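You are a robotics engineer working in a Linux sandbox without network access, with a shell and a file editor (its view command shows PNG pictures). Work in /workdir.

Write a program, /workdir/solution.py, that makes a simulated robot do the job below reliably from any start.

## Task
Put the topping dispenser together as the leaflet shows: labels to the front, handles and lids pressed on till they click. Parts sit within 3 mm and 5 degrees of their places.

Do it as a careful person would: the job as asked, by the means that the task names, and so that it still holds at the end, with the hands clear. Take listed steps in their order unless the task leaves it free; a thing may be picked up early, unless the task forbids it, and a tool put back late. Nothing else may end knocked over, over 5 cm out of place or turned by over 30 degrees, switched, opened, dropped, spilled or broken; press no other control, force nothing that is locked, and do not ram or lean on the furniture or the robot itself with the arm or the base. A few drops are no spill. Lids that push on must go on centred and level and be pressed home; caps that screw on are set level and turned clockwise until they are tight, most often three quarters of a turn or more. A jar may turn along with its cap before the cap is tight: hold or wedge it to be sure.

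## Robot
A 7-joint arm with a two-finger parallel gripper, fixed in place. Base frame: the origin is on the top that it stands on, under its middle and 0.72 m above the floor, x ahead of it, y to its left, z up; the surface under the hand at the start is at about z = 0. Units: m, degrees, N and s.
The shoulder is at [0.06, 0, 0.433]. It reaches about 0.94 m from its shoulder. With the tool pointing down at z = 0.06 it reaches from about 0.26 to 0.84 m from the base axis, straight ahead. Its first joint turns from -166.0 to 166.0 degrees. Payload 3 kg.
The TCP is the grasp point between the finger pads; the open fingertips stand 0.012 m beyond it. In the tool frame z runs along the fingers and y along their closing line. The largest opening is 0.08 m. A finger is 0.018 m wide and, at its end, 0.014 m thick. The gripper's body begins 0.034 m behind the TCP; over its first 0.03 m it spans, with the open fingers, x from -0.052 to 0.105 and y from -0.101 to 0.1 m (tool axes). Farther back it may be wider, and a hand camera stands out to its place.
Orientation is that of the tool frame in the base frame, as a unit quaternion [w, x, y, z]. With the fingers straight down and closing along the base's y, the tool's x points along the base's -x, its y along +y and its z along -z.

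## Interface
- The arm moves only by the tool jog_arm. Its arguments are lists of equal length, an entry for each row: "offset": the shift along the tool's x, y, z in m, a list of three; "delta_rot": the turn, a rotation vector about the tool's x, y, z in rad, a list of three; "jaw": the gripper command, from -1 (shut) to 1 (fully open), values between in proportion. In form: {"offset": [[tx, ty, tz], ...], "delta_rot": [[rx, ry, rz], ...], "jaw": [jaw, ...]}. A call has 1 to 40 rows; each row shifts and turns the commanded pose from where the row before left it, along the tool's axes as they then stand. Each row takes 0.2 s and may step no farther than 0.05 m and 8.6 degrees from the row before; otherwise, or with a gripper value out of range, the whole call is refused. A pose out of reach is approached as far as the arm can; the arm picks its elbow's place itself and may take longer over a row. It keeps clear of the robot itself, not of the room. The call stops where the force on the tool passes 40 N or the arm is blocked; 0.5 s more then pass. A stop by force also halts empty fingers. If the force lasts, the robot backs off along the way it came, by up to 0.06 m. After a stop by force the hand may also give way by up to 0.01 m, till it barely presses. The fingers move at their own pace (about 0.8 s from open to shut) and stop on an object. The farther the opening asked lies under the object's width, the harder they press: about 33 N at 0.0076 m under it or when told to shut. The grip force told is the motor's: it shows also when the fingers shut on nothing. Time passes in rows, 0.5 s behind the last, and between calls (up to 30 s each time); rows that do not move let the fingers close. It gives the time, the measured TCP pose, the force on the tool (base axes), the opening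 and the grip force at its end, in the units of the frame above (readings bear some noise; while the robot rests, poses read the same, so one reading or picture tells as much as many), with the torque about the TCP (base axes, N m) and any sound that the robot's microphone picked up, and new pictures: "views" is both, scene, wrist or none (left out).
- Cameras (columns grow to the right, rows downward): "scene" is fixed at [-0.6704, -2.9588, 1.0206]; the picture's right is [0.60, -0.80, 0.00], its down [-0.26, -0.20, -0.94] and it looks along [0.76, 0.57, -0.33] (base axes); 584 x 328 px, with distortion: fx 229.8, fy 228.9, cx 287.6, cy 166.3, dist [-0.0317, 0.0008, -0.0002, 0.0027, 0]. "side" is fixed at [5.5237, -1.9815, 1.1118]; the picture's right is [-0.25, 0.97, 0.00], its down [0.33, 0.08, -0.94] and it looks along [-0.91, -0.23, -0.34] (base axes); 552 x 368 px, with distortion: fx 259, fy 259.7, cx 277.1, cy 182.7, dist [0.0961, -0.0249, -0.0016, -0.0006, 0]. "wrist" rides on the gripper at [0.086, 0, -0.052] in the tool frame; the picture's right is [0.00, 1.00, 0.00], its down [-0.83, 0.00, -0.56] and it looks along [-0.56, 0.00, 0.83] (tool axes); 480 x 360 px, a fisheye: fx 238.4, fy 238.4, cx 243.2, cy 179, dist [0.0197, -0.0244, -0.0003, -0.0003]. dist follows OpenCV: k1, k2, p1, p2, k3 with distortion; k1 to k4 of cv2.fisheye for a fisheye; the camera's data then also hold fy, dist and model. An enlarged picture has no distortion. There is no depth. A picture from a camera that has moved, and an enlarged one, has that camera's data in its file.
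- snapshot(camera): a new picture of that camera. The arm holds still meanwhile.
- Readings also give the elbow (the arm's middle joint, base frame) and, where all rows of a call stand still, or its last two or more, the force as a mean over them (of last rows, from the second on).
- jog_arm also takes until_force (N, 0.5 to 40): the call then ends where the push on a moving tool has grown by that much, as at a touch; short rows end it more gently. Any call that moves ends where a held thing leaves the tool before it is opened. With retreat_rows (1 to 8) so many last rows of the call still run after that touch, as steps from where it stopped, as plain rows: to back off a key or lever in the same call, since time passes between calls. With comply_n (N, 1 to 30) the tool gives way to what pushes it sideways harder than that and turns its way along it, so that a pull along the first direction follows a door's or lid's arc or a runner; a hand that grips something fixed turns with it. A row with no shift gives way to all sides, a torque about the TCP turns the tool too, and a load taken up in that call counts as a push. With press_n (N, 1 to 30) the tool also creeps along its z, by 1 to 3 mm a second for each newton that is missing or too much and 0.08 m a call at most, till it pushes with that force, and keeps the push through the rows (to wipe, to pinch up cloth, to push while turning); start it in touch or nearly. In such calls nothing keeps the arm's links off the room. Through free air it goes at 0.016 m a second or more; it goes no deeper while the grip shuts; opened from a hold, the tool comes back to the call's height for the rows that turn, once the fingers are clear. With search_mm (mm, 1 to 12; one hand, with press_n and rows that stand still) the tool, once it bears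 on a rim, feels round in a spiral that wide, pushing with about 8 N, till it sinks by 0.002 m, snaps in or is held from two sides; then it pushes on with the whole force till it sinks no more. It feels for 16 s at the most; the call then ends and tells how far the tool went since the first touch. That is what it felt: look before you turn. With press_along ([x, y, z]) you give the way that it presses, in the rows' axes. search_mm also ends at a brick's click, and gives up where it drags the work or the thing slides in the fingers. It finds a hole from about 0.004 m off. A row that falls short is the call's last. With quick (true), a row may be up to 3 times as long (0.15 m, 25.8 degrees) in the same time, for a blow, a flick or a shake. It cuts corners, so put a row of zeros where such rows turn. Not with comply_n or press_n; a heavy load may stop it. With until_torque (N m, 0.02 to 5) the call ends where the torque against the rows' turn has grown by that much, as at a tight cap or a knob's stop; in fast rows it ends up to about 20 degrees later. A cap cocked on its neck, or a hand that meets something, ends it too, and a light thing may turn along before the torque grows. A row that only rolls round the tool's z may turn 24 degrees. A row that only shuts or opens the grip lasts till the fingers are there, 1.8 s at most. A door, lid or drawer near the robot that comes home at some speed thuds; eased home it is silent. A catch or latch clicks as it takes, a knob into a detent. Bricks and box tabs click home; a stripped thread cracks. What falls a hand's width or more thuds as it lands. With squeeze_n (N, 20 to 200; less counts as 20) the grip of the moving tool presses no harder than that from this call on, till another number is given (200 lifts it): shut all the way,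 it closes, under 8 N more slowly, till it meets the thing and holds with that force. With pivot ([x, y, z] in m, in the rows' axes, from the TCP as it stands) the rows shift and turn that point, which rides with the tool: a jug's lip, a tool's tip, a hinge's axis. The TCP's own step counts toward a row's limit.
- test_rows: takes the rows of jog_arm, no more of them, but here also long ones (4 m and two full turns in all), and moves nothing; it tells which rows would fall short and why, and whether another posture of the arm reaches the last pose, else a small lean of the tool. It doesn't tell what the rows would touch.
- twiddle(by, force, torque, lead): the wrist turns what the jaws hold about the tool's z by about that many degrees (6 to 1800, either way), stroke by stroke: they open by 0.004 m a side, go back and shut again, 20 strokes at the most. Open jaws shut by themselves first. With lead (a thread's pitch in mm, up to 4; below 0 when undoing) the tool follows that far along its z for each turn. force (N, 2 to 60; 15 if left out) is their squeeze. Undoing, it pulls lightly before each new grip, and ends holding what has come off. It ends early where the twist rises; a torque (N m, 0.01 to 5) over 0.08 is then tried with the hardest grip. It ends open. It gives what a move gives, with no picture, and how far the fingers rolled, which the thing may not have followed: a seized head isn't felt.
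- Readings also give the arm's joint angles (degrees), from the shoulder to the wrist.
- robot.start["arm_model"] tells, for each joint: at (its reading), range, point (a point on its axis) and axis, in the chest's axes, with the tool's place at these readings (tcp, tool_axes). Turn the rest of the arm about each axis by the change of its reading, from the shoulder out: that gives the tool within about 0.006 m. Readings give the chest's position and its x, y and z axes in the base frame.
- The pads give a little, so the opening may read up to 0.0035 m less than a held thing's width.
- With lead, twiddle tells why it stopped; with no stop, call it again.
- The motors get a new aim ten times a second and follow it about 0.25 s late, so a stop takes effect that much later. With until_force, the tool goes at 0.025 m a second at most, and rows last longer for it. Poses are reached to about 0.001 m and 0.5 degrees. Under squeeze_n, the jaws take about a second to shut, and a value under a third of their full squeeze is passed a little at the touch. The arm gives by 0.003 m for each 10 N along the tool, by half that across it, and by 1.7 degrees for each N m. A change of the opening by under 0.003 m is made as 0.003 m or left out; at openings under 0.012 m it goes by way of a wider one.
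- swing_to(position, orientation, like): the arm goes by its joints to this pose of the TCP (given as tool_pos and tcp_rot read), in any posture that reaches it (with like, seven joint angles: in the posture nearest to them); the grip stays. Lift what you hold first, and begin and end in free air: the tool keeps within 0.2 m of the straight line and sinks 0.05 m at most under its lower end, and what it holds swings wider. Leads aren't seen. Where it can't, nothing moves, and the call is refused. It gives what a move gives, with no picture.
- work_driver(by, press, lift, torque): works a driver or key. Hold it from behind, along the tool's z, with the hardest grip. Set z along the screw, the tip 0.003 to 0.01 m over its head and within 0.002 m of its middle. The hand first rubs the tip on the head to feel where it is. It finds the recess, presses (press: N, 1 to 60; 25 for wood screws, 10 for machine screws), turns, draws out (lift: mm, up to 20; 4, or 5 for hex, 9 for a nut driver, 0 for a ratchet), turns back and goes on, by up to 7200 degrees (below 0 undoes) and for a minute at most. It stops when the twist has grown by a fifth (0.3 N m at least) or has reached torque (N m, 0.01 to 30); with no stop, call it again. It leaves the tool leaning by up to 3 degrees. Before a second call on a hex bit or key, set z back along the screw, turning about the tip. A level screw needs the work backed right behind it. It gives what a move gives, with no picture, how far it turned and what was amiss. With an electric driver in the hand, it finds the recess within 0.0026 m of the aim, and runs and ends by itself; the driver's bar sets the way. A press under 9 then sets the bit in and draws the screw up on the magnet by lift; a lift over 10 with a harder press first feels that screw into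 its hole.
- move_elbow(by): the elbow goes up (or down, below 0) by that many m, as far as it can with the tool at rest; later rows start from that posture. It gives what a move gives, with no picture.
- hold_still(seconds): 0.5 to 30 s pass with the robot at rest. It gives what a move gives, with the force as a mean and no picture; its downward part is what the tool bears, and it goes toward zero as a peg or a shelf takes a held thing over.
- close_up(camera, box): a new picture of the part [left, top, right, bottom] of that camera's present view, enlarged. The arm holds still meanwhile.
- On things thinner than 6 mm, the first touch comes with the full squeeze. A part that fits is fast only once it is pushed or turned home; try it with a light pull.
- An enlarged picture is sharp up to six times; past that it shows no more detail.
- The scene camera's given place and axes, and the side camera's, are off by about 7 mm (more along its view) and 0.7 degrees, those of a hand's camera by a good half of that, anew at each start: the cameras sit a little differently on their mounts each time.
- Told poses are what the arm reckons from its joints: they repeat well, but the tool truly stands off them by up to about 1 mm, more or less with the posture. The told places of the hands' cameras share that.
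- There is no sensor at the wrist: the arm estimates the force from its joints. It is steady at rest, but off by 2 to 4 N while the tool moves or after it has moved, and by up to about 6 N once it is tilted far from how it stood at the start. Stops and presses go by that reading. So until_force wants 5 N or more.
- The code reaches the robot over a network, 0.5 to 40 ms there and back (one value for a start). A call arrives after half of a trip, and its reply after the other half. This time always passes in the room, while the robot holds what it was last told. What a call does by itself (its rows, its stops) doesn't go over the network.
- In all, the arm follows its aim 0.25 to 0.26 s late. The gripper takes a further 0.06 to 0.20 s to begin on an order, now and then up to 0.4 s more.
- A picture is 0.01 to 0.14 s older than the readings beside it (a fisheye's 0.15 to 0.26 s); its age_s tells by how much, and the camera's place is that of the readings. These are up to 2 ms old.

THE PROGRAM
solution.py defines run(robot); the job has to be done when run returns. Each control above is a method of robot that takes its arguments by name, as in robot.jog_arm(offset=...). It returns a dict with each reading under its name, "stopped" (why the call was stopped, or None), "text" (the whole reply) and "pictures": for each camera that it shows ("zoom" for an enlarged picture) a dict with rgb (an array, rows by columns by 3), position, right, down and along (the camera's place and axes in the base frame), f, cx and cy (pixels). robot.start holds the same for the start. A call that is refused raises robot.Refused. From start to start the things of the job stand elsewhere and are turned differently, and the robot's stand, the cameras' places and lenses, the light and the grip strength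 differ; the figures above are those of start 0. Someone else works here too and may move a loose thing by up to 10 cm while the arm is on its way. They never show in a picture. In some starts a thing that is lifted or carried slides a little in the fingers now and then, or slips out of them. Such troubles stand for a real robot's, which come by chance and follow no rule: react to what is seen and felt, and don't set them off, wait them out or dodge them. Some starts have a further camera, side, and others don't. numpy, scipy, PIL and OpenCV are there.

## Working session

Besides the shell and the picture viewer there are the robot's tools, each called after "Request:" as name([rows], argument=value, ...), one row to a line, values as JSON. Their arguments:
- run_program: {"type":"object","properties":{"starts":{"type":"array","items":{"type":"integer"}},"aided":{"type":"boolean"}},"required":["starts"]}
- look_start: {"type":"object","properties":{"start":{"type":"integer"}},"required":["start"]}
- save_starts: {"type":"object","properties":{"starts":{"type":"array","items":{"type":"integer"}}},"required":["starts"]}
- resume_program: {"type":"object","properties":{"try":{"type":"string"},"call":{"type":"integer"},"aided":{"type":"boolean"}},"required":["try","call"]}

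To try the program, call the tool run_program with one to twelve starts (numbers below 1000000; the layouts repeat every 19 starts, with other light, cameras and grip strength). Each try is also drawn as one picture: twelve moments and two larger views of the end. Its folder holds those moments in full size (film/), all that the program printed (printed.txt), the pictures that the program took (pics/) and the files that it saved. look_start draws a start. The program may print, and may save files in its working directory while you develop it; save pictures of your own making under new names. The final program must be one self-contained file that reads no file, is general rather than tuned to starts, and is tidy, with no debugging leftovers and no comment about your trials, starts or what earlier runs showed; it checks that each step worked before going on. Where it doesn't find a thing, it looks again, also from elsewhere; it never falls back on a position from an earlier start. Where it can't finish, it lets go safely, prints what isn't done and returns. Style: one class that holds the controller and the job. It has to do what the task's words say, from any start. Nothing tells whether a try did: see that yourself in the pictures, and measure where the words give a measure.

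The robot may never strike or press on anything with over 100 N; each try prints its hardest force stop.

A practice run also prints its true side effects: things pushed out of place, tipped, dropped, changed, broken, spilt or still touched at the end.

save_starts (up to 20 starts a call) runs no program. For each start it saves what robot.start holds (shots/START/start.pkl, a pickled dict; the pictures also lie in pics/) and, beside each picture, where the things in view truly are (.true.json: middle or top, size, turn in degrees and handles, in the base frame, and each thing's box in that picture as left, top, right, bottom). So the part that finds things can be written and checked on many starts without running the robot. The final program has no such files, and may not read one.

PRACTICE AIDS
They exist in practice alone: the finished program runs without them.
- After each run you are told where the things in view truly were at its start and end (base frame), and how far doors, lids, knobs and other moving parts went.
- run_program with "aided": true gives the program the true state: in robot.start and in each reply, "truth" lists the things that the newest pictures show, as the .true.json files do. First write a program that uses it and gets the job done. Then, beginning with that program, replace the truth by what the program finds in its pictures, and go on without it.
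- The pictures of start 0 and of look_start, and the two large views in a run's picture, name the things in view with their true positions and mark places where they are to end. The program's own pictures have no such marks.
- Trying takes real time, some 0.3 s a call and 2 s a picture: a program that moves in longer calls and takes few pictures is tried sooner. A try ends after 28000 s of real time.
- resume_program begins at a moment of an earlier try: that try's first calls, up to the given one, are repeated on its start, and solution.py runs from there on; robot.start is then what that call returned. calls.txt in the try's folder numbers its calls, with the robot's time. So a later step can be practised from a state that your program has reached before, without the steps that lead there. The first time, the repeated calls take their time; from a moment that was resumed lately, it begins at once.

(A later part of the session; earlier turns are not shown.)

```bash
cd /workdir && cat src/f_find.py src/g_plan.py
```

```text
    # ---------------------------------------------------------------- finding

    @staticmethod
    def grain(image, blur):
        """Edge strength, from 0 to 1, times the cosine and sine of twice the edge's direction."""
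        dx, dy = (cv2.Sobel(image, cv2.CV_32F, *order) / 4 for order in ((1, 0), (0, 1)))
        field = np.dstack([(dx * dx - dy * dy).sum(2), 2 * (dx * dy).sum(2)])
        field /= np.linalg.norm(field, axis=2, keepdims=True) + 0.12 ** 2
        return cv2.GaussianBlur(field, (0, 0), blur) * max(1.0, 0.7 * blur)

    @staticmethod
    def doubled(normals):
        return np.c_[normals[:, 0] ** 2 - normals[:, 1] ** 2, 2 * normals[:, 0] * normals[:, 1]]

    def scan(self, shape, poses, views, span, step, screens=(), ways=np.eye(3)[:2]):
        """Slides each pose over a grid along two ways; the best of each, best first, with its score."""
        ticks = np.arange(-round(span / step), round(span / step) + 1) * step
        grid = np.array(list(itertools.product(ticks, ticks)))
        middle = self.apply(poses[0], shape.middle)
        fields = [self.grain(self.tones(view), max(0.6, 0.5 * step * view.f / np.linalg.norm(middle - self.eye(view))))
                  for view in views]
        found = []
        for pose in poses:
            score, total = np.zeros(len(grid)), 1e-9
            for view, field in zip(views, fields):
                index, normals, weights = self.edges(view, shape, pose, [*screens, *self.hand(view)])
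                if len(index) < 5:
                    continue
                marks = np.cumsum(weights)
                few = np.searchsorted(marks, (np.arange(60) + 0.5) / 60 * marks[-1])
                points = self.apply(pose, shape.points[index[few]])
                values = self.sample(field, self.project(view, points[:, None] + grid @ ways))
                score += np.einsum("ngk,nk->g", values, self.doubled(normals[few])) * marks[-1] / 60
                total += marks[-1]
            found.append((score.max() / total, self.shift(*grid[score.argmax()] @ ways) @ pose))
        return sorted(found, key=lambda entry: -entry[0])

    def match(self, shape, poses, views, span, step, screens=(), spread=(5, 5, 0, 0, 0, 8), axes=None,
              ways=np.eye(3)[:2], tries=3, shakes=0):
        """The best fit from a scan round the poses, and the share of its edges that agree."""
        middle = self.apply(poses[0], shape.middle)
        first = max(2, *(step * view.f / np.linalg.norm(middle - self.eye(view)) for view in views))
        reach = np.maximum(first * np.array([1, 0.7, 0.5, 0.3, 0.2, 0]), 1.5)
        fits = [self.fit(shape, pose, views, spread, screens, reach, axes)
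                for _, pose in self.scan(shape, poses, views, span, step, screens, ways)[:tries]]
        return self.shake(shape, *max(fits, key=lambda entry: entry[1]), views, spread, screens, axes, shakes)

    def shake(self, shape, pose, score, views, spread, screens=(), axes=None, count=12):
        """Fits anew from poses close by, since an edge is easily taken for its neighbour."""
        frame = self.shift(*self.apply(pose, shape.middle))
        frame[:3, :3] = np.eye(3) if axes is None else axes[:3, :3]
        sizes = np.minimum(spread, [3.2, 3.2, 3.2, 6, 6, 6]) * np.repeat([MM, np.radians(1)], 3)
        index, patience = 0, count
        while index < min(patience, 4 * count):
            index += 1
            shares = (2 * (index * np.sqrt([2, 3, 5, 7, 11, 13]) % 1) - 1) * (1 if index % 2 else 0.5)
            start = frame @ self.screw(sizes * shares) @ np.linalg.solve(frame, pose)
            other, agree = self.fit(shape, pose, views, spread, screens, (4, 2.5, 1.5, 1.5), axes, start=start)
            if agree > score + 0.02:
                patience = index + count
            if agree > score:
                pose, score = other, agree
        return pose, score

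    def level(self, height):
        """A grid of points over the table within reach, at a height."""
        xs, ys = np.arange(-0.3, 1.0, self.CELL), np.arange(-1.0, 1.0, self.CELL)
        return np.dstack([*np.meshgrid(xs, ys), np.full((len(ys), len(xs)), height)])

    def seen(self, view, cells, screens):
        coarse = cells[::3, ::3]
        seen = ~self.hidden(view, coarse.reshape(-1, 3), [*screens, *self.hand(view)])
        seen = cv2.erode(seen.reshape(coarse.shape[:2]).astype(np.float32), np.ones((3, 3)))
        return cv2.resize(seen, cells.shape[1::-1], interpolation=cv2.INTER_NEAREST)

    def peaks(self, score, apart, count):
        """Rows and columns of the highest local maxima within the arm's reach."""
        reach = np.linalg.norm(self.level(0)[..., :2] - self.shoulder[:2], axis=2)
        highest = ndimage.maximum_filter(score, int(2 * apart / self.CELL) + 1)
        tops = np.argwhere((score == highest) & (score > 0) & (reach > 0.13) & (reach < 0.84))
        return [tuple(top) for top in tops[np.argsort(-score[tuple(tops.T)])[:count]]]

    def sweep(self, shape, heights, views, count):
        """Likely poses of a large upright thing, by its level edges at the given heights."""
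        layers = []
        for height in heights:
            cells = self.level(height)
            seen = [self.seen(view, cells, [])[..., None] for view in views]
            field = sum(share * self.grain(self.sample(self.tones(view), self.project(view, cells)), 1.0)
                        for view, share in zip(views, seen)) / (sum(seen) + 0.5)
            level = np.flatnonzero((np.abs(shape.points[:, 2] - height) < MM / 10))
            layers.append((np.pad(field, ((70, 70), (70, 70), (0, 0))), level[::len(level) // 50 + 1]))
        rows, columns = cells.shape[:2]
        best, best_yaw = np.zeros((2, rows, columns), np.float32)
        for yaw in np.arange(0, 360, 2.5):
            turn, score = self.turn("z", yaw), np.zeros((rows, columns), np.float32)
            for field, index in layers:
                offsets = np.rint(self.apply(turn, shape.points[index]) / self.CELL).astype(int) + 70
                ways = -self.doubled(self.apply(turn, shape.tangents[index])).astype(np.float32)
                for (x, y, _), way in zip(offsets, ways):
                    score += cv2.transform(field[y:y + rows, x:x + columns], way[None])
            best_yaw[score > best] = yaw
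            best = np.maximum(best, score)
        return [self.shift(*cells[top][:2]) @ self.turn("z", best_yaw[top]) for top in self.peaks(best, 0.02, count)]

    @staticmethod
    def likeness(view, colour):
        """For each pixel, how much it looks like the colour; for black and white, on a log scale."""
        rgb = view.rgb.astype(np.float32) / 255
        if colour in ("black", "white"):
            return np.log(rgb.max(2) + 0.08) * -1 if colour == "black" else np.log(rgb.min(2) + 0.25) * 2
        hue, saturation, value = cv2.split(cv2.cvtColor(rgb, cv2.COLOR_RGB2HSV))
        middle, width, least = {"red": (0, 11, 0.5), "orange": (23, 12, 0.5), "green": (120, 35, 0.25)}[colour]
        return ((np.abs((hue - middle + 180) % 360 - 180) < width) & (saturation > least) & (value > 0.12)).astype(np.float32)

    def spots(self, colour, height, radius, views, screens, count):
        """Places where a patch of the colour stands out from what is round it."""
        cells = self.level(height)
        ticks = np.arange(-16, 17) * self.CELL
        away = np.hypot(*np.meshgrid(ticks, ticks))
        inner, ring = (mask / np.float32(mask.sum()) for mask in
                       (away < 0.85 * radius, (away > 1.3 * radius) & (away < 1.3 * radius + 0.016)))
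        votes, count_seen = 0, 0.3
        for view in views:
            seen = self.seen(view, cells, screens)
            patch = self.sample(self.likeness(view, colour), self.project(view, cells))
            votes = votes + seen * np.clip(cv2.filter2D(patch, -1, inner - ring), 0, 0.8)
            count_seen = count_seen + seen
        score = cv2.GaussianBlur(votes / count_seen, (0, 0), 1)
        return [(cells[top], score[top]) for top in self.peaks(score - 0.08, 0.025, count)]

    def tint(self, view, shape, pose, colour):
        """From 0 to 1, how well the picture's colour inside the shape's outline suits the colour."""
        outline = cv2.convexHull(np.rint(self.project(view, self.apply(pose, shape.corners))).astype(np.int32))
        mask = cv2.fillConvexPoly(np.zeros(view.rgb.shape[:2], np.uint8), outline, 1)
        if mask.sum() < 10:
            return 0.0
        ring = cv2.dilate(mask, np.ones((int(0.5 * mask.sum() ** 0.5) + 3,) * 2)) > mask
        likeness = self.likeness(view, colour)
        if colour in ("black", "white"):
            contrast = np.median(likeness[mask > 0]) - np.median(likeness[ring])
            inside = np.median(view.rgb[mask > 0], 0) + 40
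            return float(np.clip(contrast / 0.3, 0, 1) * (inside.max() < 1.45 * inside.min()))
        return float(min(1, likeness[mask > 0].mean() / 0.5))

    # -------------------------------------------------------------- clearance

    def boxes(self, kind, poses):
        """Centres, axes (as rows) and half sizes of the boxes round a thing, for each of the poses."""
        rows = np.array(self.BOUNDS[kind], float)
        limits = rows[:, :6].reshape(-1, 3, 2) * MM
        frames = np.array([self.turn("x", row[6]) @ self.shift(*box.mean(1)) for row, box in zip(rows, limits)])
        return self.placed_boxes(np.asarray(poses)[:, None] @ frames, np.diff(limits)[..., 0] / 2)

    def hand_at(self, poses, opening, first=0):
        limits = self.hand_boxes(opening)[first:] * MM
        frames = np.array([self.shift(*box.mean(1)) for box in limits])
        return self.placed_boxes(np.asarray(poses)[:, None] @ frames, np.diff(limits)[..., 0] / 2)

    def laden(self, poses, opening):
        """The boxes round the hand and round what it holds."""
        hand = self.hand_at(poses, opening)
        if not self.held:
            return hand
        return [np.concatenate(pair, 1) for pair in zip(hand, self.boxes(self.held.kind, poses @ self.grip))]

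    @staticmethod
    def placed_boxes(frames, halves):
        centres = frames[..., :3, 3]
        return centres, frames[..., :3, :3].swapaxes(-1, -2), np.broadcast_to(halves, centres.shape)

    @staticmethod
    def lowest(boxes):
        centres, axes, halves = boxes
        return (centres[..., 2] - (np.abs(axes[..., 2]) * halves).sum(-1)).min(1)

    def separation(self, boxes, thing):
        """For each row of boxes, at least how far it is from the thing."""
        centres, axes, halves = boxes
        others, other_axes, other_halves = (part[0] for part in self.boxes(thing.kind, [thing.pose]))
        offsets = others - centres[:, :, None]
        gaps = (np.linalg.norm(offsets, axis=3) - np.linalg.norm(halves, axis=2)[..., None]
                - np.linalg.norm(other_halves, axis=1))
        row, box, other = np.nonzero(gaps < 0.08)
        own, their = axes[row, box], other_axes[other]
        tests = np.concatenate([own, their, np.cross(own[:, :, None], their[:, None]).reshape(-1, 9, 3)], 1)
        sizes = np.linalg.norm(tests, axis=2)
        spans = (np.abs(tests @ offsets[row, box, other, :, None])
                 - np.abs(tests @ own.swapaxes(1, 2)) @ halves[row, box, :, None]
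                 - np.abs(tests @ their.swapaxes(1, 2)) @ other_halves[other, :, None])[..., 0]
        gaps[row, box, other] = np.where(sizes > 0.01, spans / np.maximum(sizes, 0.01), -1).max(1, initial=-1)
        return gaps.min((1, 2))

    def others(self, *skip):
        return [thing for thing in self.things if not any(thing is one for one in (self.held, *skip))]

    def gaps(self, angles, opening, things):
        """For each row of joint angles, how far the hand, its load and the forearm stay from each thing."""
        poses, points, axes = self.forward(angles)
        wrist, across = points[:, 5], axes[:, 5]
        forearm = points[:, 3] - wrist
        forearm -= across * (forearm * across).sum(1, keepdims=True)
        forearm /= np.linalg.norm(forearm, axis=1, keepdims=True)
        frame = np.stack([across, forearm, np.cross(across, forearm)], 1)
        arm = (np.stack([wrist, wrist + 0.2 * forearm], 1), np.stack([frame, frame], 1),
               np.broadcast_to([[0.1, 0.05, 0.05], [0.08, 0.15, 0.06]], (len(wrist), 2, 3)))
        hand = self.laden(poses, opening)
        both = [np.concatenate(pair, 1) for pair in zip(hand, arm)]
        return np.array([self.separation(hand if thing.kind == "robot" else both, thing) for thing in things]).T

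    def clearance(self, poses, opening, things):
        """The gaps to the things at each tool pose, and the room left in the joints."""
        angles, room = self.postures(poses)
        return self.gaps(angles, opening, things), room

    # ----------------------------------------------------------------- travel

    def opening(self):
        return self.width if self.held else max(self.reading["grip_width"], 0.04 * (self.jaw + 1))

    def inside(self, places):
        """How far the places lie inside the area that the things were found on, and so on the table."""
        return -(places[..., :2] @ self.table[:, :2].T + self.table[:, 2]).max(-1)

    def high_way(self, goal):
        """The lowest way to the goal over everything, or None: tool poses for the way up and joint
        angles for the way across."""
        a, b = self.to_polar(self.tool), self.to_polar(goal)
        for extra, radii in itertools.product(np.arange(0, 0.4, 0.04), ((0, 1), (0.34, 0.62))):
            vias = [self.from_polar([np.clip(end[0], *radii), end[1], max(a[2], b[2]) + extra, *end[3:]])
                    for end in (a, b)]
            up, down = self.arc(self.tool, vias[0]), self.arc(vias[1], goal)
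            angles, room = self.postures([self.tool, *up, vias[1], *down])
            count = len(up) + 1
            if (room[count - 1:count + 1] < np.minimum(15, room[[0, -1]] - 1)).any() or room[count:].min() <= 0:
                continue
            stops = self.postures(self.arc(*vias, 0.45))[0]
            across = np.vstack([np.linspace(*ends, 8) for ends in zip([angles[count - 1], *stops], stops)])
            angles = np.vstack([angles[:count], across, angles[count:]])
            gaps = self.gaps(angles, self.opening(), self.others())
            need = np.full(gaps.shape, 0.025)
            for leg, end, via in ((slice(count), 0, a), (slice(count + len(across), None), -1, b)):
                plumb = radii[0] < via[0] < radii[1]
                need[leg] = np.minimum(MM if plumb else 0.015, gaps[end] - 2 * MM)
            if (gaps > need).all() and self.lowest(self.laden(self.forward(across)[0], 0.08)).min() > 0.115:
                return up, stops
        return None

    def swing(self, angles):
        """Goes by the joints, which keeps the elbow from wandering off to a side."""
        pose = self.forward(angles[None])[0][0]
        x, y, z, w = Rotation.from_matrix(pose[:3, :3]).as_quat().tolist()
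        try:
            self.note(self.robot.swing_to(position=pose[:3, 3].tolist(), orientation=[w, x, y, z],
                                          like=np.degrees(angles).tolist()))
        except self.robot.Refused as error:
            self.log("REFUSED", error)  #D
            self.jog(self.arc(self.tool, pose), rest=2)
        if self.reading["stopped"]:
            raise RuntimeError("the arm was stopped")

    def fly(self, goal):
        """Goes to the goal through the free air over everything. False if it doesn't get there."""
        way = self.high_way(goal)
        if way is None:
            self.log("NO ROUTE", self.to_polar(self.tool), self.to_polar(goal))  #D
            return False
        up, stops = way
        if self.gap(self.tool, up[-1])[0] > 3 * MM and not self.move(up):
            return False
        if np.abs(np.degrees(self.postures([self.tool])[0][0]) - self.reading["joint angles"]).max() > 25:
            higher = self.shift(z=np.clip(0.42 - self.tool[2, 3], 0, 0.08)) @ self.tool
            self.move(self.line(self.tool, higher))
            self.swing(self.postures([higher])[0][0])
        for angles in stops:
            self.swing(angles)
        return self.move(self.arc(self.tool, goal), rest=3)

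    def headroom(self, poses, goal):
        """The poses, each as low as the hand and its load may pass there on their way to the goal."""
        def gaps(tools):
            boxes = self.laden(tools, self.opening())
            return np.array([self.lowest(boxes), *(self.separation(boxes, thing) for thing in self.others()[1:])]).T

        ends = np.array([self.tool, goal])
        away = np.linalg.norm(poses[:, None, :2, 3] - ends[:, :2, 3], axis=2, keepdims=True)
        margins = (gaps(ends) + 0.2 * away).min(1).clip(8 * MM, 0.02)
        poses = poses.copy()
        poses[:, 2, 3] = 0.45
        for step in 0.22 / 2 ** np.arange(7):
            poses[(gaps(self.shift(z=-step) @ poses) > margins).all(1), 2, 3] -= step
        poses[[0, -1], 2, 3] = np.maximum(poses[[0, -1], 2, 3], ends[:, 2, 3])
        return poses

    def trace(self, stations, goal):
        """Tool poses for the rows of a slow way through the stations, as low as can be."""
        polar = [self.to_polar(self.tool)]
        for station in stations[1:]:
            count = max(abs(station[3:] - polar[-1][3:]).max() / 8, 2)
            polar += list(np.linspace(polar[-1], station, int(count) + 1)[1:])
        poses = self.headroom(np.array([self.from_polar(row) for row in polar]), goal)
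        heights, order = ndimage.maximum_filter1d(poses[:, 2, 3], 3), np.arange(len(poses))
        poses[:, 2, 3] = (heights - 0.05 * np.abs(order - order[:, None])).max(1)
        return [row for ends in zip([self.tool, *poses], [*poses, goal]) for row in self.line(*ends, self.CREEP)]

    def snag(self, way):
        """The first pose on the way at which the arm would touch something or fall short, or None."""
        way = way[::-len(way) // 40][::-1]
        close = self.clearance(way, self.opening(), self.others()[1:])[0].min(1) < 2 * MM
        if close.any():
            return way[close.argmax()]
        reply = self.robot.test_rows(**self.rows([self.tool, *way]))
        self.log("test", reply["text"][:150])  #D
        row = re.search(r"row (\d+)", reply.get("would fall short") or "")
        return way[int(row[1]) - 1] if row else None

    def low_way(self, goal):
        """Tool poses for a way to the goal on which a part that slips out falls least far, or None."""
        start, end = self.to_polar(self.tool), self.to_polar(goal)
        places = np.vstack([self.tool[:3, 3], self.level(0)[::7, ::7].reshape(-1, 3), goal[:3, 3]])[:, :2]
        away = np.linalg.norm(places[:, None] - places[[0, -1]], axis=2)
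        near = away.sum(1) < away[0, 1] + 0.22
        places, away = places[near], away[near] + 1e-6
        x, y = (places - self.shoulder[:2]).T
        polar = start + away[:, :1] / away.sum(1, keepdims=True) * (end - start)
        polar[-1] = end
        polar[:, 0], polar[:, 1] = np.hypot(x, y), np.degrees(np.arctan2(y, x))
        poses = self.headroom(np.array([self.from_polar(row) for row in polar]), goal)
        gaps, room = self.clearance(poses, self.opening(), self.others())
        costs = (0.03 + self.lowest(self.laden(poses, self.opening())) + 2 * (0.03 - self.inside(places)).clip(0)
                 + 0.02 * (10 - room).clip(0) + (room < 0) + 3 * (gaps[:, 0] < 0.015) + 3 * (gaps.min(1) < 2 * MM))
        lengths = cdist(poses[:, :3, 3], poses[:, :3, 3]) * (cdist(places, places) < 0.042)
        for _ in range(5):
            before = dijkstra(lengths * (costs + costs[:, None]), indices=len(places) - 1, return_predecessors=True)[1]
            stations = [0]
            while before[stations[-1]] >= 0:
                stations.append(before[stations[-1]])
            way = self.trace(polar[stations], goal)
            snag = self.snag(way)
            if snag is None:
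                return way
            self.log("snag", self.to_polar(snag))  #D
            costs += 3 * (np.linalg.norm(places - snag[:2, 3], axis=1) < 0.035)
        return None

    def creep(self, goal):
        """Goes to the goal slowly and low, between the things. False if it doesn't get there."""
        way = self.low_way(goal)
        self.log("creep", None if way is None else (len(way), np.array([pose[2, 3] for pose in way[::4]]) * 100 // 1))  #D
        return way is not None and self.move(way, rest=3)

    def perch(self, pose):
        """For a low pose close to the robot, where the arm can't rise, a pose farther out and over everything."""
        radius, bearing, height, twist = self.to_polar(pose)[:4]
        return self.from_polar([0.37, bearing, 0.33, twist, 0, 0]) if radius < 0.3 and height < 0.27 else None

    def travel(self, goal):
        """Brings the hand to the goal. False if there is no way."""
        leave, enter = self.perch(self.tool), self.perch(goal)
        if self.held:
            return self.creep(goal) or self.fly(goal)
        if leave is not None:
            self.creep(leave)
        return enter is not None and self.fly(enter) and self.creep(goal) or self.fly(goal)

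    def go(self, goal):
        if not (self.travel(goal) and self.settle(goal, 2 * MM)):
            raise RuntimeError("the arm can't get there")

    def screens(self, *skip):
        """The shapes and poses of what may hide other things."""
        held = [(self.shapes[self.held.kind], self.tool @ self.grip)] if self.held else []
        return [(self.shapes[thing.kind], thing.pose) for thing in self.others(*skip)[1:]] + (
            [] if any(self.held is one for one in skip) else held)

    def aim(self, target, yaw, tilt, height):
        """The tool pose at that height from which the camera looks at the target."""
        camera = self.tool_pose((0, 0, height), yaw, tilt) @ self.LENS
        spot = camera[:3, 3] + camera[:3, 2] * (target[2] - camera[2, 3]) / camera[2, 2]
        return self.tool_pose(target - spot + (0, 0, height), yaw, tilt)

    def face(self, target, yaw=None, tilt=12, skip=(), normal=None):
        """Brings the camera to where it sees the target from above all that may stand about: looking about
        toward yaw if that is given, and from the front if it is a surface with a normal. False if it can't."""
        options = np.array(list(itertools.product(range(0, 360, 20), (-10, 0, 12, 25, 40), (0.3, 0.35, 0.42))))
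        poses = [self.aim(target, *option) for option in options]
        gaps, room = self.clearance(poses, 0.08, self.others())
        twists = np.array([self.to_polar(pose)[3] for pose in [self.tool, *poses]])
        turns = np.abs(twists[1:] - twists[0]) / 6 if yaw is None else np.abs((options[:, 0] - yaw + 180) % 360 - 180)
        costs = turns + np.abs(options[:, 1] - tilt) + 200 * options[:, 2] + 3 * np.maximum(0, 25 - room)
        usable = (gaps.min(1) > 0.035) & (room > 14)
        near = target + 0.02 * np.vstack([np.eye(3), -np.eye(3)[:2]])
        if normal is not None:
            usable &= (np.array(poses) @ self.LENS)[:, :3, 2] @ normal < -0.24
            near -= np.outer((near - target) @ normal, normal)
            near = np.vstack([near, target - (0, 0, 0.014)])
        order = np.flatnonzero(usable)[np.argsort(costs[usable])]
        eyes = (np.array(poses) @ self.LENS)[order, :3, 3]
        hidden = [np.any([self.blocked(*screen, near, eye) for screen in self.screens(*skip)], 0).sum() for eye in eyes]
        ranks = sorted(np.flatnonzero(np.less(hidden, 1 if normal is not None else 3)), key=hidden.__getitem__)
        return any(self.travel(poses[order[rank]]) for rank in ranks[:6])
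```

```bash
cd /workdir && cat src/h_look.py
```

```text
    # ---------------------------------------------------------------- looking

    def overview(self):
        """Wide pictures of the whole table from high above, from other places each time."""
        radius, offset = next(self.rounds)
        bearings = np.array([-65, -25, 15, 55, 95]) + offset
        views = []
        for bearing in bearings[::1 if self.to_polar(self.tool)[1] < 15 else -1]:
            camera = self.from_polar([radius, bearing, 0.56, 0, 0, 0]) @ self.turn("y", 22)
            if self.travel(camera @ self.shift(*-self.LENS[:3, 3]), 0.01):
                views.append(self.snapshot())
        return views

    def showing(self, views, point, screens=()):
        return [view for view in views if not self.hidden(view, point[None], [*screens, *self.hand(view)])[0]]

    def middle(self, thing):
        return self.apply(thing.pose, self.shapes[thing.kind].middle)

    def outline(self, thing, margin):
        """Points round a thing, for an enlarged picture of it."""
        corners = self.apply(thing.pose, self.shapes[thing.kind].corners)
        return np.vstack([corners + margin * way for way in (*np.eye(3)[:2], *-np.eye(3)[:2])])

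    def search_large(self, kind, views, heights, turns, span, count):
        """Fits of the stand or a leaflet at the places that are most like it, the best first."""
        shape, fits = self.shapes[kind], []
        for pose in self.sweep(shape, heights, views, count):
            seen = self.showing(views, self.apply(pose, shape.middle))
            if seen:
                fits.append(self.match(shape, [pose @ self.turn("z", turn) for turn in turns], seen, span, 0.004, tries=2))
        self.log(kind, [(pose[:2, 3], agree) for pose, agree in fits])  #D
        return sorted(fits, key=lambda entry: -entry[1])

    def survey(self):
        """Finds whatever isn't known: the stand, the leaflets that stand about, and the loose parts."""
        if not self.stand_known:
            views = self.find_stand()
            self.find_leaflets(views, 0.7)
            self.find_parts(views, upright=True)
        if any(self.missing(kind, colour) for kind, spec in self.PARTS.items() for colour in spec.colours):
            self.log("missing")  #D
            self.find_parts(self.overview(), upright=False)
        if self.table is None:
            self.table = ConvexHull([thing.pose[:2, 3] for thing in self.things if thing.kind != "leaflet"]).equations

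    def find_stand(self):
        """Looks for the stand from high above and makes sure of it from close by. Returns the wide pictures."""
        views = [self.snapshot()]
        for _ in self.ROUNDS:
            views += self.overview()
            for pose, agree in self.search_large("stand", views, [0.1045], (0, 180), 0.028, 3)[:2]:
                if agree > 0.3:
                    self.move_dispenser(self.stand, pose)
                    self.find_leaflets(views, 0.35)
                    self.stand_known = self.calibrate(views)
                if self.stand_known:
                    return views
        raise RuntimeError("the stand isn't to be seen")

    def move_dispenser(self, member, pose):
        """Moves the model of the stand and all that is fitted to it, so that the member has the pose."""
        moved = pose @ np.linalg.inv(member.pose)
        for thing in self.things:
            if thing is self.stand or thing.slot is not None:
                thing.pose = moved @ thing.pose

    def find_leaflets(self, views, least):
        """Takes the best fit of a leaflet, and all others that are good enough, as obstacles."""
        self.things = [thing for thing in self.things if thing.kind != "leaflet"]
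        for pose, agree in self.search_large("leaflet", views, [0, 0.265], (-2, 0, 2), 0.06, 4):
            leaflet = self.thing("leaflet", None, pose)
            if agree > (least if self.things[-1].kind == "leaflet" else 0.35) and not self.overlaps(leaflet, 0.03):
                self.things.append(leaflet)
                self.log("leaflet", agree, self.truth(leaflet))  #D

    def calibrate(self, wide):
        """Fits the stand, and the camera's place on the hand, to pictures from all sides. False if it isn't there."""
        stand, shape, before, views = self.stand, self.shapes["stand"], self.mount, []
        top = self.apply(stand.pose, np.array([0, 0, 0.1]))
        bearing = self.to_polar(stand.pose @ self.DOWN)[1]
        for twist in (-80, 0, 80, 170):
            if self.face(top, 0.28, bearing + twist, skip=[stand, *self.assembled()]):
                views.append(self.close_up(self.outline(stand, 0.02)))
        spread, mount = (10, 10, 0, 0, 0, 5), (8, 8, 8, 1, 1, 1)
        pose, agree = self.fit(shape, stand.pose, views, spread, self.screens(stand),
                               (20, 14, 10, 8, 5, 3, 2, 1.5, 1.5, 1.5), mount_spread=mount)
        self.log("calibrate", len(views), agree, self.between(np.eye(4), self.mount) * 1000)  #D
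        if agree < 0.6:
            self.mount = before
            return False
        pose, agree = self.fit(shape, pose, views + wide, spread, self.screens(stand),
                               (3, 3, 2, 2, 1.5, 1.5, 1.5), mount_spread=mount)
        self.move_dispenser(stand, pose)
        self.log("calibrate", agree, self.between(np.eye(4), self.mount) * 1000, self.truth(stand))  #D
        self.read_strips(views + wide)
        return True

    def read_strips(self, views):
        """Reads from the coloured strips on the stand which hopper goes on which side."""
        votes = 0.0
        for view, (x, sign) in itertools.product(views, ((-50, 1), (50, -1))):
            strip = self.apply(self.stand.pose, self.block(x + np.arange(-25, 26, 5), [-40], (87, 93, 99)) * MM)
            first, second = (self.likeness(view, colour) for colour in self.colours)
            seen = ~self.hidden(view, strip, self.screens())
            votes += sign * (seen * self.sample(first - second, self.project(view, strip[None]))).sum()
        self.log("strips", votes)  #D
        if votes < 0:
            self.colours = self.colours[::-1]

    def lying(self, kind, upright):
        """The ways in which a part may lie on the table."""
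        rests = np.array(self.PARTS[kind].rests, float)
        if upright:
            rests = rests[1:2] if kind == "handle" else rests[:1]
        return [self.upright(up) for up in rests]

    def match_part(self, kind, place, rests, views, screens, span, fine):
        """The best fit of a part that lies in one of the rests near the place."""
        shape, fits = self.shapes[kind], []
        for rest in rests:
            on_end = abs(rest[2, 1 if kind == "handle" else 2]) > 0.9 and kind != "wheel"
            period = 180 if not on_end else 1 if kind == "handle" else 90
            spread = (5, 5, 0.3 * fine, 0, 0, 8 * (period > 1))
            poses = [self.lay(kind, self.turn("z", yaw) @ rest, place) for yaw in range(0, period, 6 if fine else 15)]
            pose, agree = self.match(shape, poses, views, span, 0.002 if fine else 0.003, screens, spread, tries=2 + fine)
            fits.append((agree, pose, spread))
            if period == 180 or kind == "chute":
                bulk = self.shift(*self.boxes(kind, [pose])[0][0, 0])
                other = bulk @ self.turn("z", period) @ np.linalg.solve(bulk, pose)
                fits.append((*self.match(shape, [other], views, 0.008, 0.002, screens, spread)[::-1], spread))
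        fits = sorted(fits, key=lambda entry: -entry[0])[:1 + fine]
        return max((self.shake(shape, pose, agree, views, spread, screens, count=8 * fine) for agree, pose, spread in fits),
                   key=lambda entry: entry[1])

    def overlaps(self, part, depth=8 * MM):
        boxes = self.boxes(part.kind, [part.pose])
        return min(self.separation(boxes, thing)[0] for thing in self.others(part)
                   if (part.kind, thing.kind) != ("leaflet", "robot")) < -depth

    def missing(self, kind, colour):
        return self.PARTS[kind].colours.count(colour) - sum((thing.kind, thing.colour) == (kind, colour) for thing in self.things)

    def find_parts(self, views, upright):
        """Looks in the wide pictures for the parts that aren't known, and makes sure of each from close by."""
        for kind in ("hopper", "wheel", "chute", "lid", "handle"):
            height, radius = np.array(self.PARTS[kind].patch) * MM
            rests = self.lying(kind, upright)
            for colour in sorted(set(self.PARTS[kind].colours)):
                if not self.missing(kind, colour):
                    continue
                screens, guesses = self.screens(), []
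                for place, _ in self.spots(colour, height, radius, views, screens, 25 if colour == "white" else 10):
                    seen = self.showing(views, place, screens)
                    if seen and not self.overlaps(self.thing("handle", None, self.shift(*place))):
                        pose, agree = self.match_part(kind, place[:2], rests, seen, screens, 0.015, False)
                        tint = np.mean([self.tint(view, self.shapes[kind], pose, colour) for view in seen])
                        guesses.append((agree * tint, self.thing(kind, colour, pose)))
                for score, part in sorted(guesses, key=lambda entry: -entry[0])[:5]:
                    if score > 0.15 and self.missing(kind, colour) and not self.overlaps(part):
                        self.things.append(part)
                        if not self.study(part, rests):
                            self.forget(part)
                        self.log("found", kind, colour, score, self.truth(part))  #D

    def forget(self, part):
        self.things = [thing for thing in self.things if thing is not part]

    def study(self, part, rests):
        """Measures a loose part from close by. False if it isn't there."""
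        if not self.face(self.middle(part), 0.25, skip=[part]):
            return False
        view = self.close_up(self.outline(part, 0.025))
        pose, agree = self.match_part(part.kind, self.middle(part)[:2], rests, [view], self.screens(part), 0.02, True)
        tint = self.tint(view, self.shapes[part.kind], pose, part.colour)
        self.log("study", part.kind, agree, tint); self.show("study", view, [(part.kind, pose)])  #D
        if agree < 0.45 or tint < 0.4:
            return False
        part.pose = pose
        self.read_sides(part, view)
        return not self.overlaps(part)

    def read_sides(self, part, view):
        """Looks for the label's print on those sides of a hopper that the view shows."""
        band = self.block(np.linspace(-18, 18, 61), [-28.2], np.arange(48, 75, 1.5)) * MM
        for angle in list(part.fronts):
            side = part.pose @ self.turn("z", angle)
            points = self.apply(side, band)
            ray = self.eye(view) - points.mean(0)
            facing = -side[:3, 1] @ ray / np.linalg.norm(ray)
            hidden = self.hidden(view, points, [*self.screens(part), *self.hand(view)])
            if len(part.fronts) > 1 and facing > 0.1 and not hidden.any():
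                tones = self.sample(self.tones(view), self.project(view, points).reshape(61, -1, 2)).mean(2)
                self.log("side", angle, facing, np.median(np.abs(tones[3:] - tones[:-3]), 0).max())  #D
                if np.median(np.abs(tones[3:] - tones[:-3]), 0).max() > 0.06:
                    part.fronts = [angle]
                elif facing > 0.2:
                    part.fronts.remove(angle)
        if len(part.fronts) == 1:
            part.pose, part.fronts = part.pose @ self.turn("z", part.fronts[0]), [0]

    def find_label(self, hopper):
        """Looks at the hopper's sides in turn. False if too many of them can't be seen where it stands."""
        for angle in list(hopper.fronts):
            label = hopper.pose @ self.turn("z", angle) @ self.shift(0, -0.028, 0.06)
            if len(hopper.fronts) > 1 and angle in hopper.fronts:
                if self.face(label[:3, 3], 0.22, tilt=-5, skip=[hopper], normal=-label[:3, 1]):
                    self.read_sides(hopper, self.look_again(hopper))
        self.log("label", hopper.fronts, self.truth(hopper))  #D
        return len(hopper.fronts) == 1

    def refit(self, thing, pose, view, span, spread, turns=(0,), axes=None, ways=(0, 1), shakes=6):
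        """Fits a thing that should be close to the pose; turns are about the axis that is across the ways."""
        axes = np.eye(4) if axes is None else axes
        frame = self.shift(*self.apply(pose, self.shapes[thing.kind].middle))
        frame[:3, :3] = axes[:3, :3]
        poses = [frame @ self.turn("xyz"[3 - sum(ways)], turn) @ np.linalg.solve(frame, pose) for turn in turns]
        return self.match(self.shapes[thing.kind], poses, [view], span, max(span / 10, 0.5 * MM), self.screens(thing),
                          spread, axes, axes[:3, list(ways)].T, 2, shakes)

    def measure_grip(self, view):
        """Measures how the held part sits in the fingers. False if the picture doesn't tell."""
        part, shape, expected = self.held, self.shapes[self.held.kind], self.tool @ self.grip
        screens = self.screens(part)
        free, seen = (self.edges(view, shape, expected, [*some, *self.hand(view)])[2].sum() for some in ([], screens))
        if seen < 0.6 * free:
            self.log("grip hidden", seen / free)  #D
            return False
        axis = self.PARTS[part.kind].twins[0]
        along, across = expected[:3, "xyz".index(axis)], self.tool[:3, 1]
        pivot = self.tool.copy()
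        pivot[:3, :3] = Rotation.from_matrix(np.column_stack([np.cross(across, along), across, along])).as_matrix()
        spins = {"lid": range(-12, 13, 3), "wheel": range(-30, 30, 6)}.get(part.kind, (0,))
        spread = (3, 1.5, 3, 0.5, 4, {"lid": 4, "wheel": 8, "handle": 0}.get(part.kind, 0.2))
        poses = [pivot @ self.turn("y", pitch) @ np.linalg.solve(pivot, expected) @ self.turn(axis, spin)
                 for pitch in range(-20, 21, 4) for spin in spins]
        pose, agree = self.fit(shape, expected, [view], spread, screens, (4, 3, 2, 1.5, 1.5), pivot)
        slid, better = self.match(shape, poses, [view], 0.018, 1.8 * MM, screens, spread, pivot, pivot[:3, [0, 2]].T, 8, 16)
        self.log("grip", part.kind, agree, self.delta(expected, pose, self.tool), better, self.delta(expected, slid, self.tool), self.truth(part, pose))  #D
        if better > agree + 0.04:
            pose, agree = slid, better
        if agree > 0.4:
            self.grip = np.linalg.solve(self.tool, pose)
        self.last_agree = agree  #D
        return agree > 0.4

    def measure_mate(self, mate, view, turning):
        """Measures where the dispenser stands by one of its parts; with turning, also how it is turned."""
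        pose = self.shift(z=-self.stand.pose[2, 3]) @ mate.pose
        pose, agree = self.refit(mate, pose, view, 0.005, (3, 3, 1, 0, 0, 2 * turning))
        self.log("mate", mate.kind, agree, self.delta(mate.pose, pose, self.stand.pose), self.truth(mate, pose))  #D
        if agree < 0.4:
            self.stand_known = False
            raise RuntimeError("the dispenser isn't where it stood")
        self.move_dispenser(mate, pose)

    def sits(self, part):
        """Whether the part is seen in its place, from where the hand is or else from a better view."""
        turns = range(0, 60, 10) if part.kind == "wheel" else (0,)
        for again in (False, True):
            if again and not self.face(self.middle(part), 0.25, skip=[part, self.mate(part.kind, part.slot)]):
                break
            view = self.close_up(self.outline(part, 0.015))
            pose, agree = self.refit(part, part.pose, view, 0.004, (2, 2, 2, 1, len(turns), 2), turns, part.pose, (0, 2), 4)
            self.log("seated", part.kind, agree, self.delta(part.pose, pose, self.stand.pose), self.truth(part, rel=True)); self.show("seated", view, [(part.kind, pose)])  #D
            if agree > 0.35:
                return True
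        return False

    def look_again(self, part):
        """Measures a loose part from where the hand is, and returns the view."""
        view = self.close_up(self.outline(part, 0.015))
        turning = part.kind != "handle" or self.ready(part)
        pose, agree = self.refit(part, part.pose, view, 0.012, (5, 5, 0.5, 0, 0, 8 * turning),
                                 range(-12, 13, 4) if turning else (0,))
        self.log("look", part.kind, agree, self.delta(part.pose, pose), self.truth(part, pose)); self.show("take", view, [(part.kind, pose)])  #D
        if agree < 0.4:
            self.forget(part)
            raise RuntimeError("it isn't where it lay")
        part.pose = self.lay(part.kind, pose, self.apply(pose, self.shapes[part.kind].middle)[:2])
        return view
```

```bash
cd /workdir && cat src/i_grasp.py
```

```text
    # --------------------------------------------------------------- planning

    def fitted(self, kind, slot):
        """The part of that kind in the slot, or None."""
        return next((thing for thing in self.things if thing.kind == kind and thing.slot == slot), None)

    def assembled(self):
        return [thing for thing in self.things if thing.slot is not None]

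    def loose(self, kind=None):
        return [thing for thing in self.things
                if thing.kind in self.PARTS and thing.slot is None and kind in (None, thing.kind)]

    def mate(self, kind, slot):
        return self.stand if kind == "chute" else self.fitted(self.PARTS[kind].onto, slot)

    def goal(self, kind, slot, like=None):
        """Where the part belongs; of its like turns, the one nearest to the given pose."""
        pose = self.mate(kind, slot).pose @ self.shift(*np.array(self.PARTS[kind].place) * MM)
        if kind == "chute":
            pose = pose @ self.shift(0.1 * slot - 0.05)
        return pose if like is None else self.twin(kind, pose, like)

    def twin(self, kind, pose, like):
        axis, step = self.PARTS[kind].twins
        return max((pose @ self.turn(axis, angle) for angle in range(0, 360, step)),
                   key=lambda other: np.sum(other[:3, :3] * like[:3, :3]))

    def grasps(self, part, tilts, aside=False):
        """Ways to take a part where it lies; with aside, also those that only serve to move it."""
        x, y, z = np.eye(3)
        ring = [self.turn("z" if part.kind == "lid" else "y", angle)[:3, 0] for angle in range(0, 180, 15)]
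        holds = {
            "chute": [((0, 0, 70), (x, y), 56, 0)],
            "wheel": [((0, -36.5, 0.5), ring[::4], 8, 0), ((0, -39.5, 5), ring[:1], 8, 15)],
            "handle": [((0, -3, 0), ring, 32, 0), ((0, -7, 0), ring[:1], 32, 5), ((0, -7, 5), ring[:1], 32, 12)],
            "hopper": [((0, 0, 80), (x, y), 56, 0)],
            "lid": [((0, 0, 25.5), ring, 18, 0)],
        }[part.kind]
        if aside:
            holds += {"chute": [((0, 0, 22), (x, y), 44, 20)], "wheel": [((0, 7, 0), (x,), 40, 5), ((0, 40, 0), (x,), 8, 15)],
                      "handle": [], "hopper": [((0, 0, 22), (x, y), 56, 20)], "lid": [((0, 0, 8), (x, y), 56, 20)]}[part.kind]
        found = []
        for point, ways, width, cost in holds:
            for way, side, tilt in itertools.product(ways, (1, -1), tilts):
                way = side * part.pose[:3, :3] @ way
                if abs(way[2]) < 0.13:
                    lean = np.radians(abs(tilt))
                    tip = (12 * np.cos(lean) + 9 * np.sin(lean)) * MM
                    place = self.apply(part.pose, np.array(point) * MM)
                    place[2] = max(place[2] + (tip - 12 * MM) * (part.kind == "lid"), tip + 2.5 * MM)
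                    tool = self.tool_pose(place, np.degrees(np.arctan2(-way[0], way[1])), tilt)
                    found.append(SimpleNamespace(grip=np.linalg.solve(tool, part.pose), width=width * MM, tilt=tilt,
                                                 opening=min(80, width + 22) * MM, cost=cost + abs(tilt) / 2))
        body = self.hand_at([np.linalg.inv(grasp.grip) for grasp in found] + [np.eye(4)], 0, 6)
        clear = self.separation(body, self.thing(part.kind, None, np.eye(4))) > 2 * MM
        return [grasp for grasp, good in zip(found, clear) if good]

    def strain(self, part, tools, opening, backs=((0, 0, 0), (0, 0, 0.04), (0, 0, 0.08))):
        """How awkward each tool pose and the way to it are: infinite where they can't be, and BLOCKED
        more for each loose part that is in the way."""
        tools, things = np.array(tools), self.others(part)
        movable = np.array([thing.kind in self.PARTS and thing.slot is None for thing in things])
        gaps, room = np.ones((len(tools), len(things))), np.full(len(tools), 90.0)
        gaps[:, 0] = self.lowest(self.hand_at(tools, 0, 6))
        for back in [*backs, None]:
            usable = (gaps[:, ~movable].min(1) > 2 * MM) & (room > 3)
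            if back is not None and usable.any():
                nearer, less = self.clearance(self.shift(*back) @ tools[usable], opening, things)
                gaps[usable], room[usable] = np.minimum(gaps[usable], nearer), np.minimum(room[usable], less)
        blocks = movable & (gaps < 4 * MM)
        costs = 60 * np.exp(-np.where(blocks, 1, gaps).min(1).clip(0) / (6 * MM)) + 2 * np.maximum(0, 22 - room)
        return np.where(usable, costs + self.BLOCKED * blocks.sum(1), np.inf)

    def in_the_way(self, part, grasp):
        tool, things = part.pose @ np.linalg.inv(grasp.grip), [thing for thing in self.loose() if thing is not part]
        gaps = self.clearance([self.shift(z=up) @ tool for up in (0, 0.04, 0.08)], grasp.opening, things)[0]
        return [thing for thing, gap in zip(things, gaps.T) if gap.min() < 4 * MM]

    def best_grasps(self, part, grasps, count):
        """The easiest of the grasps, with the strain of the pick added to their cost."""
        for opening in {grasp.opening for grasp in grasps}:
            group = [grasp for grasp in grasps if grasp.opening == opening]
            tools = [part.pose @ np.linalg.inv(grasp.grip) for grasp in group]
            for grasp, cost in zip(group, self.strain(part, tools, opening)):
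                grasp.cost += cost + 25 * sum(self.gap(grip, grasp.grip)[1] < 25 for grip in part.failed)
        return sorted((grasp for grasp in grasps if np.isfinite(grasp.cost)), key=lambda grasp: grasp.cost)[:count]

    def ready(self, part):
        """Whether the part lies on the table the same way up as it is to be fitted."""
        return abs(part.pose[2, 1]) < 0.3 if part.kind in ("wheel", "handle") else part.pose[2, 2] > 0.9

    def plan_fit(self, part, slot):
        """The best way to take the part from where it lies to its slot, or None."""
        spec, goal = self.PARTS[part.kind], self.goal(part.kind, slot)
        grasps = self.best_grasps(part, self.grasps(part, range(-30, 41, 10)), 100) if self.ready(part) else []
        if not grasps:
            return None
        axis, step = spec.twins
        angles = range(0, 360, step) if axis == "z" else (0, -15, 15, -30, 30)
        options = list(itertools.product(grasps, angles))
        tools = [goal @ self.turn(axis, angle) @ np.linalg.inv(grasp.grip) for grasp, angle in options]
        out = -goal[:3, :3] @ spec.way * (spec.depth + 15) * MM
        costs = self.strain(part, tools, grasps[0].width + 0.01, [(0, 0, 0), out, (0, 0, 0.05), out + (0, 0, 0.025)])
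        costs += [grasp.cost + abs(angle) / 3 * (axis == "y") for grasp, angle in options]
        best = costs.argmin()
        if np.isfinite(costs[best]):
            return SimpleNamespace(part=part, grasp=options[best][0], tool=tools[best], slot=slot, cost=costs[best])
        return None

    def free_spots(self, part, count=8):
        """The most open places among those between which the parts lay, and the room round them."""
        cells = self.level(0)[::4, ::4].reshape(-1, 3)
        reach = np.linalg.norm(cells[:, :2] - self.shoulder[:2], axis=1)
        inside = (cells[:, :2] @ self.table[:, :2].T + self.table[:, 2]).max(1) < 0
        cells = cells[inside & (reach > 0.24) & (reach < 0.66)]
        posts = self.placed_boxes(np.array([[self.shift(*cell[:2], 0.03)] for cell in cells]), [MM, MM, 0.03])
        room = np.min([self.separation(posts, thing) for thing in self.others(part)], 0)
        spots = []
        for index in np.argsort(-room):
            if room[index] > 0.05 and all(np.linalg.norm(cells[index] - spot) > 0.05 for spot, _ in spots):
                spots.append((cells[index], room[index]))
        return spots[:count]

    def plan_move(self, part, slot=None, keep_clear=None):
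        """The best way to set the part down elsewhere, turned toward the way up that it needs, or None.

        With slot, it is to be easy to fit from there; with keep_clear, out of the way of that plan.
        """
        if self.ready(part):
            pairs = [(grasp, grasp.tilt) for grasp in self.best_grasps(part, self.grasps(part, range(-20, 41, 10), True), 6)]
        else:
            quarter = 72 if part.kind == "handle" else 90
            pairs = [(grasp, grasp.tilt + way * quarter) for way in (-1, 1)
                     for grasp in self.best_grasps(part, self.grasps(part, [-way * tilt for tilt in (25, 36, 47, 58)], True), 24)]
            pairs = [pair for pair in pairs if self.righted(part, self.tool_pose((0, 0, 0), 0, pair[1]) @ pair[0].grip)
                     and self.lowest(self.hand_at([self.set_down(part, *pair, (0, 0), 0)], 0, 6))[0] > 2 * MM]
            pairs = sorted(pairs, key=lambda pair: pair[0].cost)[:4]
        options = [SimpleNamespace(part=part, grasp=grasp, tool=self.set_down(part, grasp, tilt, spot[:2], yaw), slot=None,
                                   cost=grasp.cost + 400 * max(0, 0.14 - room) + 60 * np.linalg.norm(spot - part.pose[:3, 3]))
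                   for (grasp, tilt), (spot, room), yaw in itertools.product(pairs, self.free_spots(part), range(0, 360, 30))]
        if not options:
            return None
        costs = self.strain(part, [option.tool for option in options], max(grasp.opening for grasp, _ in pairs))
        if keep_clear is not None:
            hand = self.hand_at([keep_clear.part.pose @ np.linalg.inv(keep_clear.grasp.grip)], 0.08)
            for index in np.flatnonzero(np.isfinite(costs)):
                placed = self.thing(part.kind, None, options[index].tool @ options[index].grasp.grip)
                costs[index] += self.BLOCKED * (self.separation(hand, placed)[0] < 0.015)
        for option, cost in zip(options, costs):
            option.cost += cost if cost < self.BLOCKED else np.inf
        options = sorted((option for option in options if np.isfinite(option.cost)), key=lambda option: option.cost)
        if slot is None or not options:
            return options[0] if options else None
        home, tried = part.pose, []
        for option in options:
            part.pose = self.rested(part.kind, option.tool @ option.grasp.grip)
            if len(tried) < 8 and all(self.gap(part.pose, pose)[1] > 40 or self.gap(part.pose, pose)[0] > 0.1 for _, pose in tried):
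                then = self.plan_fit(part, slot) if self.ready(part) else option
                option.cost += then.cost if then else 10 * self.BLOCKED
                tried.append((option, part.pose))
                if then and then.cost < 70:
                    break
        part.pose = home
        return min((option for option, _ in tried), key=lambda option: option.cost)

    def righted(self, part, pose):
        """Whether the part, let go at the pose, is nearer to the way up that it needs."""
        pose = self.rested(part.kind, pose)
        return abs(pose[2, 1]) < 0.3 if part.kind == "handle" else pose[2, 2] > part.pose[2, 2] + 0.3

    def set_down(self, part, grasp, tilt, place, yaw):
        """The tool pose at which the held part touches the table at the place."""
        tool, shape = self.tool_pose((0, 0, 0), yaw, tilt), self.shapes[part.kind]
        middle, corners = (self.apply(tool @ grasp.grip, points) for points in (shape.middle, shape.corners))
        return self.shift(*(place - middle[:2]), -corners[:, 2].min()) @ tool

    def rested(self, kind, pose):
        """The pose in which a part comes to lie on the table when it is let go at the pose."""
        ups = np.array(self.PARTS[kind].rests, float)
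        if kind in ("wheel", "handle"):
            pose = max((pose @ self.turn("y", angle) for angle in range(0, 360, 60 if kind == "wheel" else 5)),
                       key=lambda other: other[2, 2])
        else:
            ups = np.vstack([self.apply(self.turn("z", angle), ups) for angle in range(0, 360, 90)])
        up = max(ups @ pose[:3, :3].T, key=lambda way: way[2])
        return self.lay(kind, self.upright(up) @ pose, self.apply(pose, self.shapes[kind].middle)[:2])

    def upright(self, up):
        """The least turn that makes the direction point up."""
        axis = np.cross(up, (0, 0, 1)) + (1e-9, 0, 0)
        return self.screw(np.r_[0, 0, 0, axis / np.linalg.norm(axis) * np.arctan2(np.hypot(*up[:2]), up[2])])

    def lay(self, kind, pose, place):
        """The pose shifted so that the part lies on the table with its middle over the place."""
        shape = self.shapes[kind]
        return self.shift(*(place - self.apply(pose, shape.middle)[:2]), -self.apply(pose, shape.corners)[:, 2].min()) @ pose

    def cramped(self):
        """The loose parts that will be much harder to take once the steps up to theirs are done."""
        def ease(part):
            grasps = self.best_grasps(part, self.grasps(part, range(-20, 41, 10), True), 1)
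            return grasps[0].cost % self.BLOCKED if grasps else np.inf

        real, parts = self.things, self.loose()
        now, later = [ease(part) for part in parts], {}
        self.things = list(real)
        for kind in self.PARTS:
            self.things += [self.thing(kind, None, self.goal(kind, slot), slot) for slot in (0, 1)]
            later.update({index: ease(part) for index, part in enumerate(parts) if part.kind == kind})
        self.things = real
        self.log("cramped", [(part.kind, now[index], later[index]) for index, part in enumerate(parts) if later[index] > 15])  #D
        return [part for index, part in enumerate(parts) if later[index] > now[index] + 40]

    def plan(self, kind, slot):
        """The next move toward getting a part into the slot."""
        parts = [part for part in self.loose(kind) if kind != "hopper" or part.colour == self.colours[slot]]
        if not parts:
            raise RuntimeError(f"no {kind} is to be seen")
        plans = [self.plan_fit(part, slot) for part in parts
                 if self.ready(part) and (kind != "hopper" or self.find_label(part))]
        if min((plan.cost for plan in plans if plan), default=np.inf) > 0.8 * self.BLOCKED:
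            plans += [self.plan_move(part, slot) for part in parts]
        plan = min(filter(None, plans), key=lambda plan: plan.cost + 40 * (plan.slot is None), default=None)
        if not self.assembled():
            plan = next(filter(None, map(self.plan_move, self.cramped())), plan)
        for _ in range(3):
            blockers = self.in_the_way(plan.part, plan.grasp) if plan else []
            if blockers:
                plan = self.plan_move(blockers[0], keep_clear=plan)
        if plan is None:
            raise RuntimeError(f"there is no way to take a {kind} and fit it")
        return plan
```

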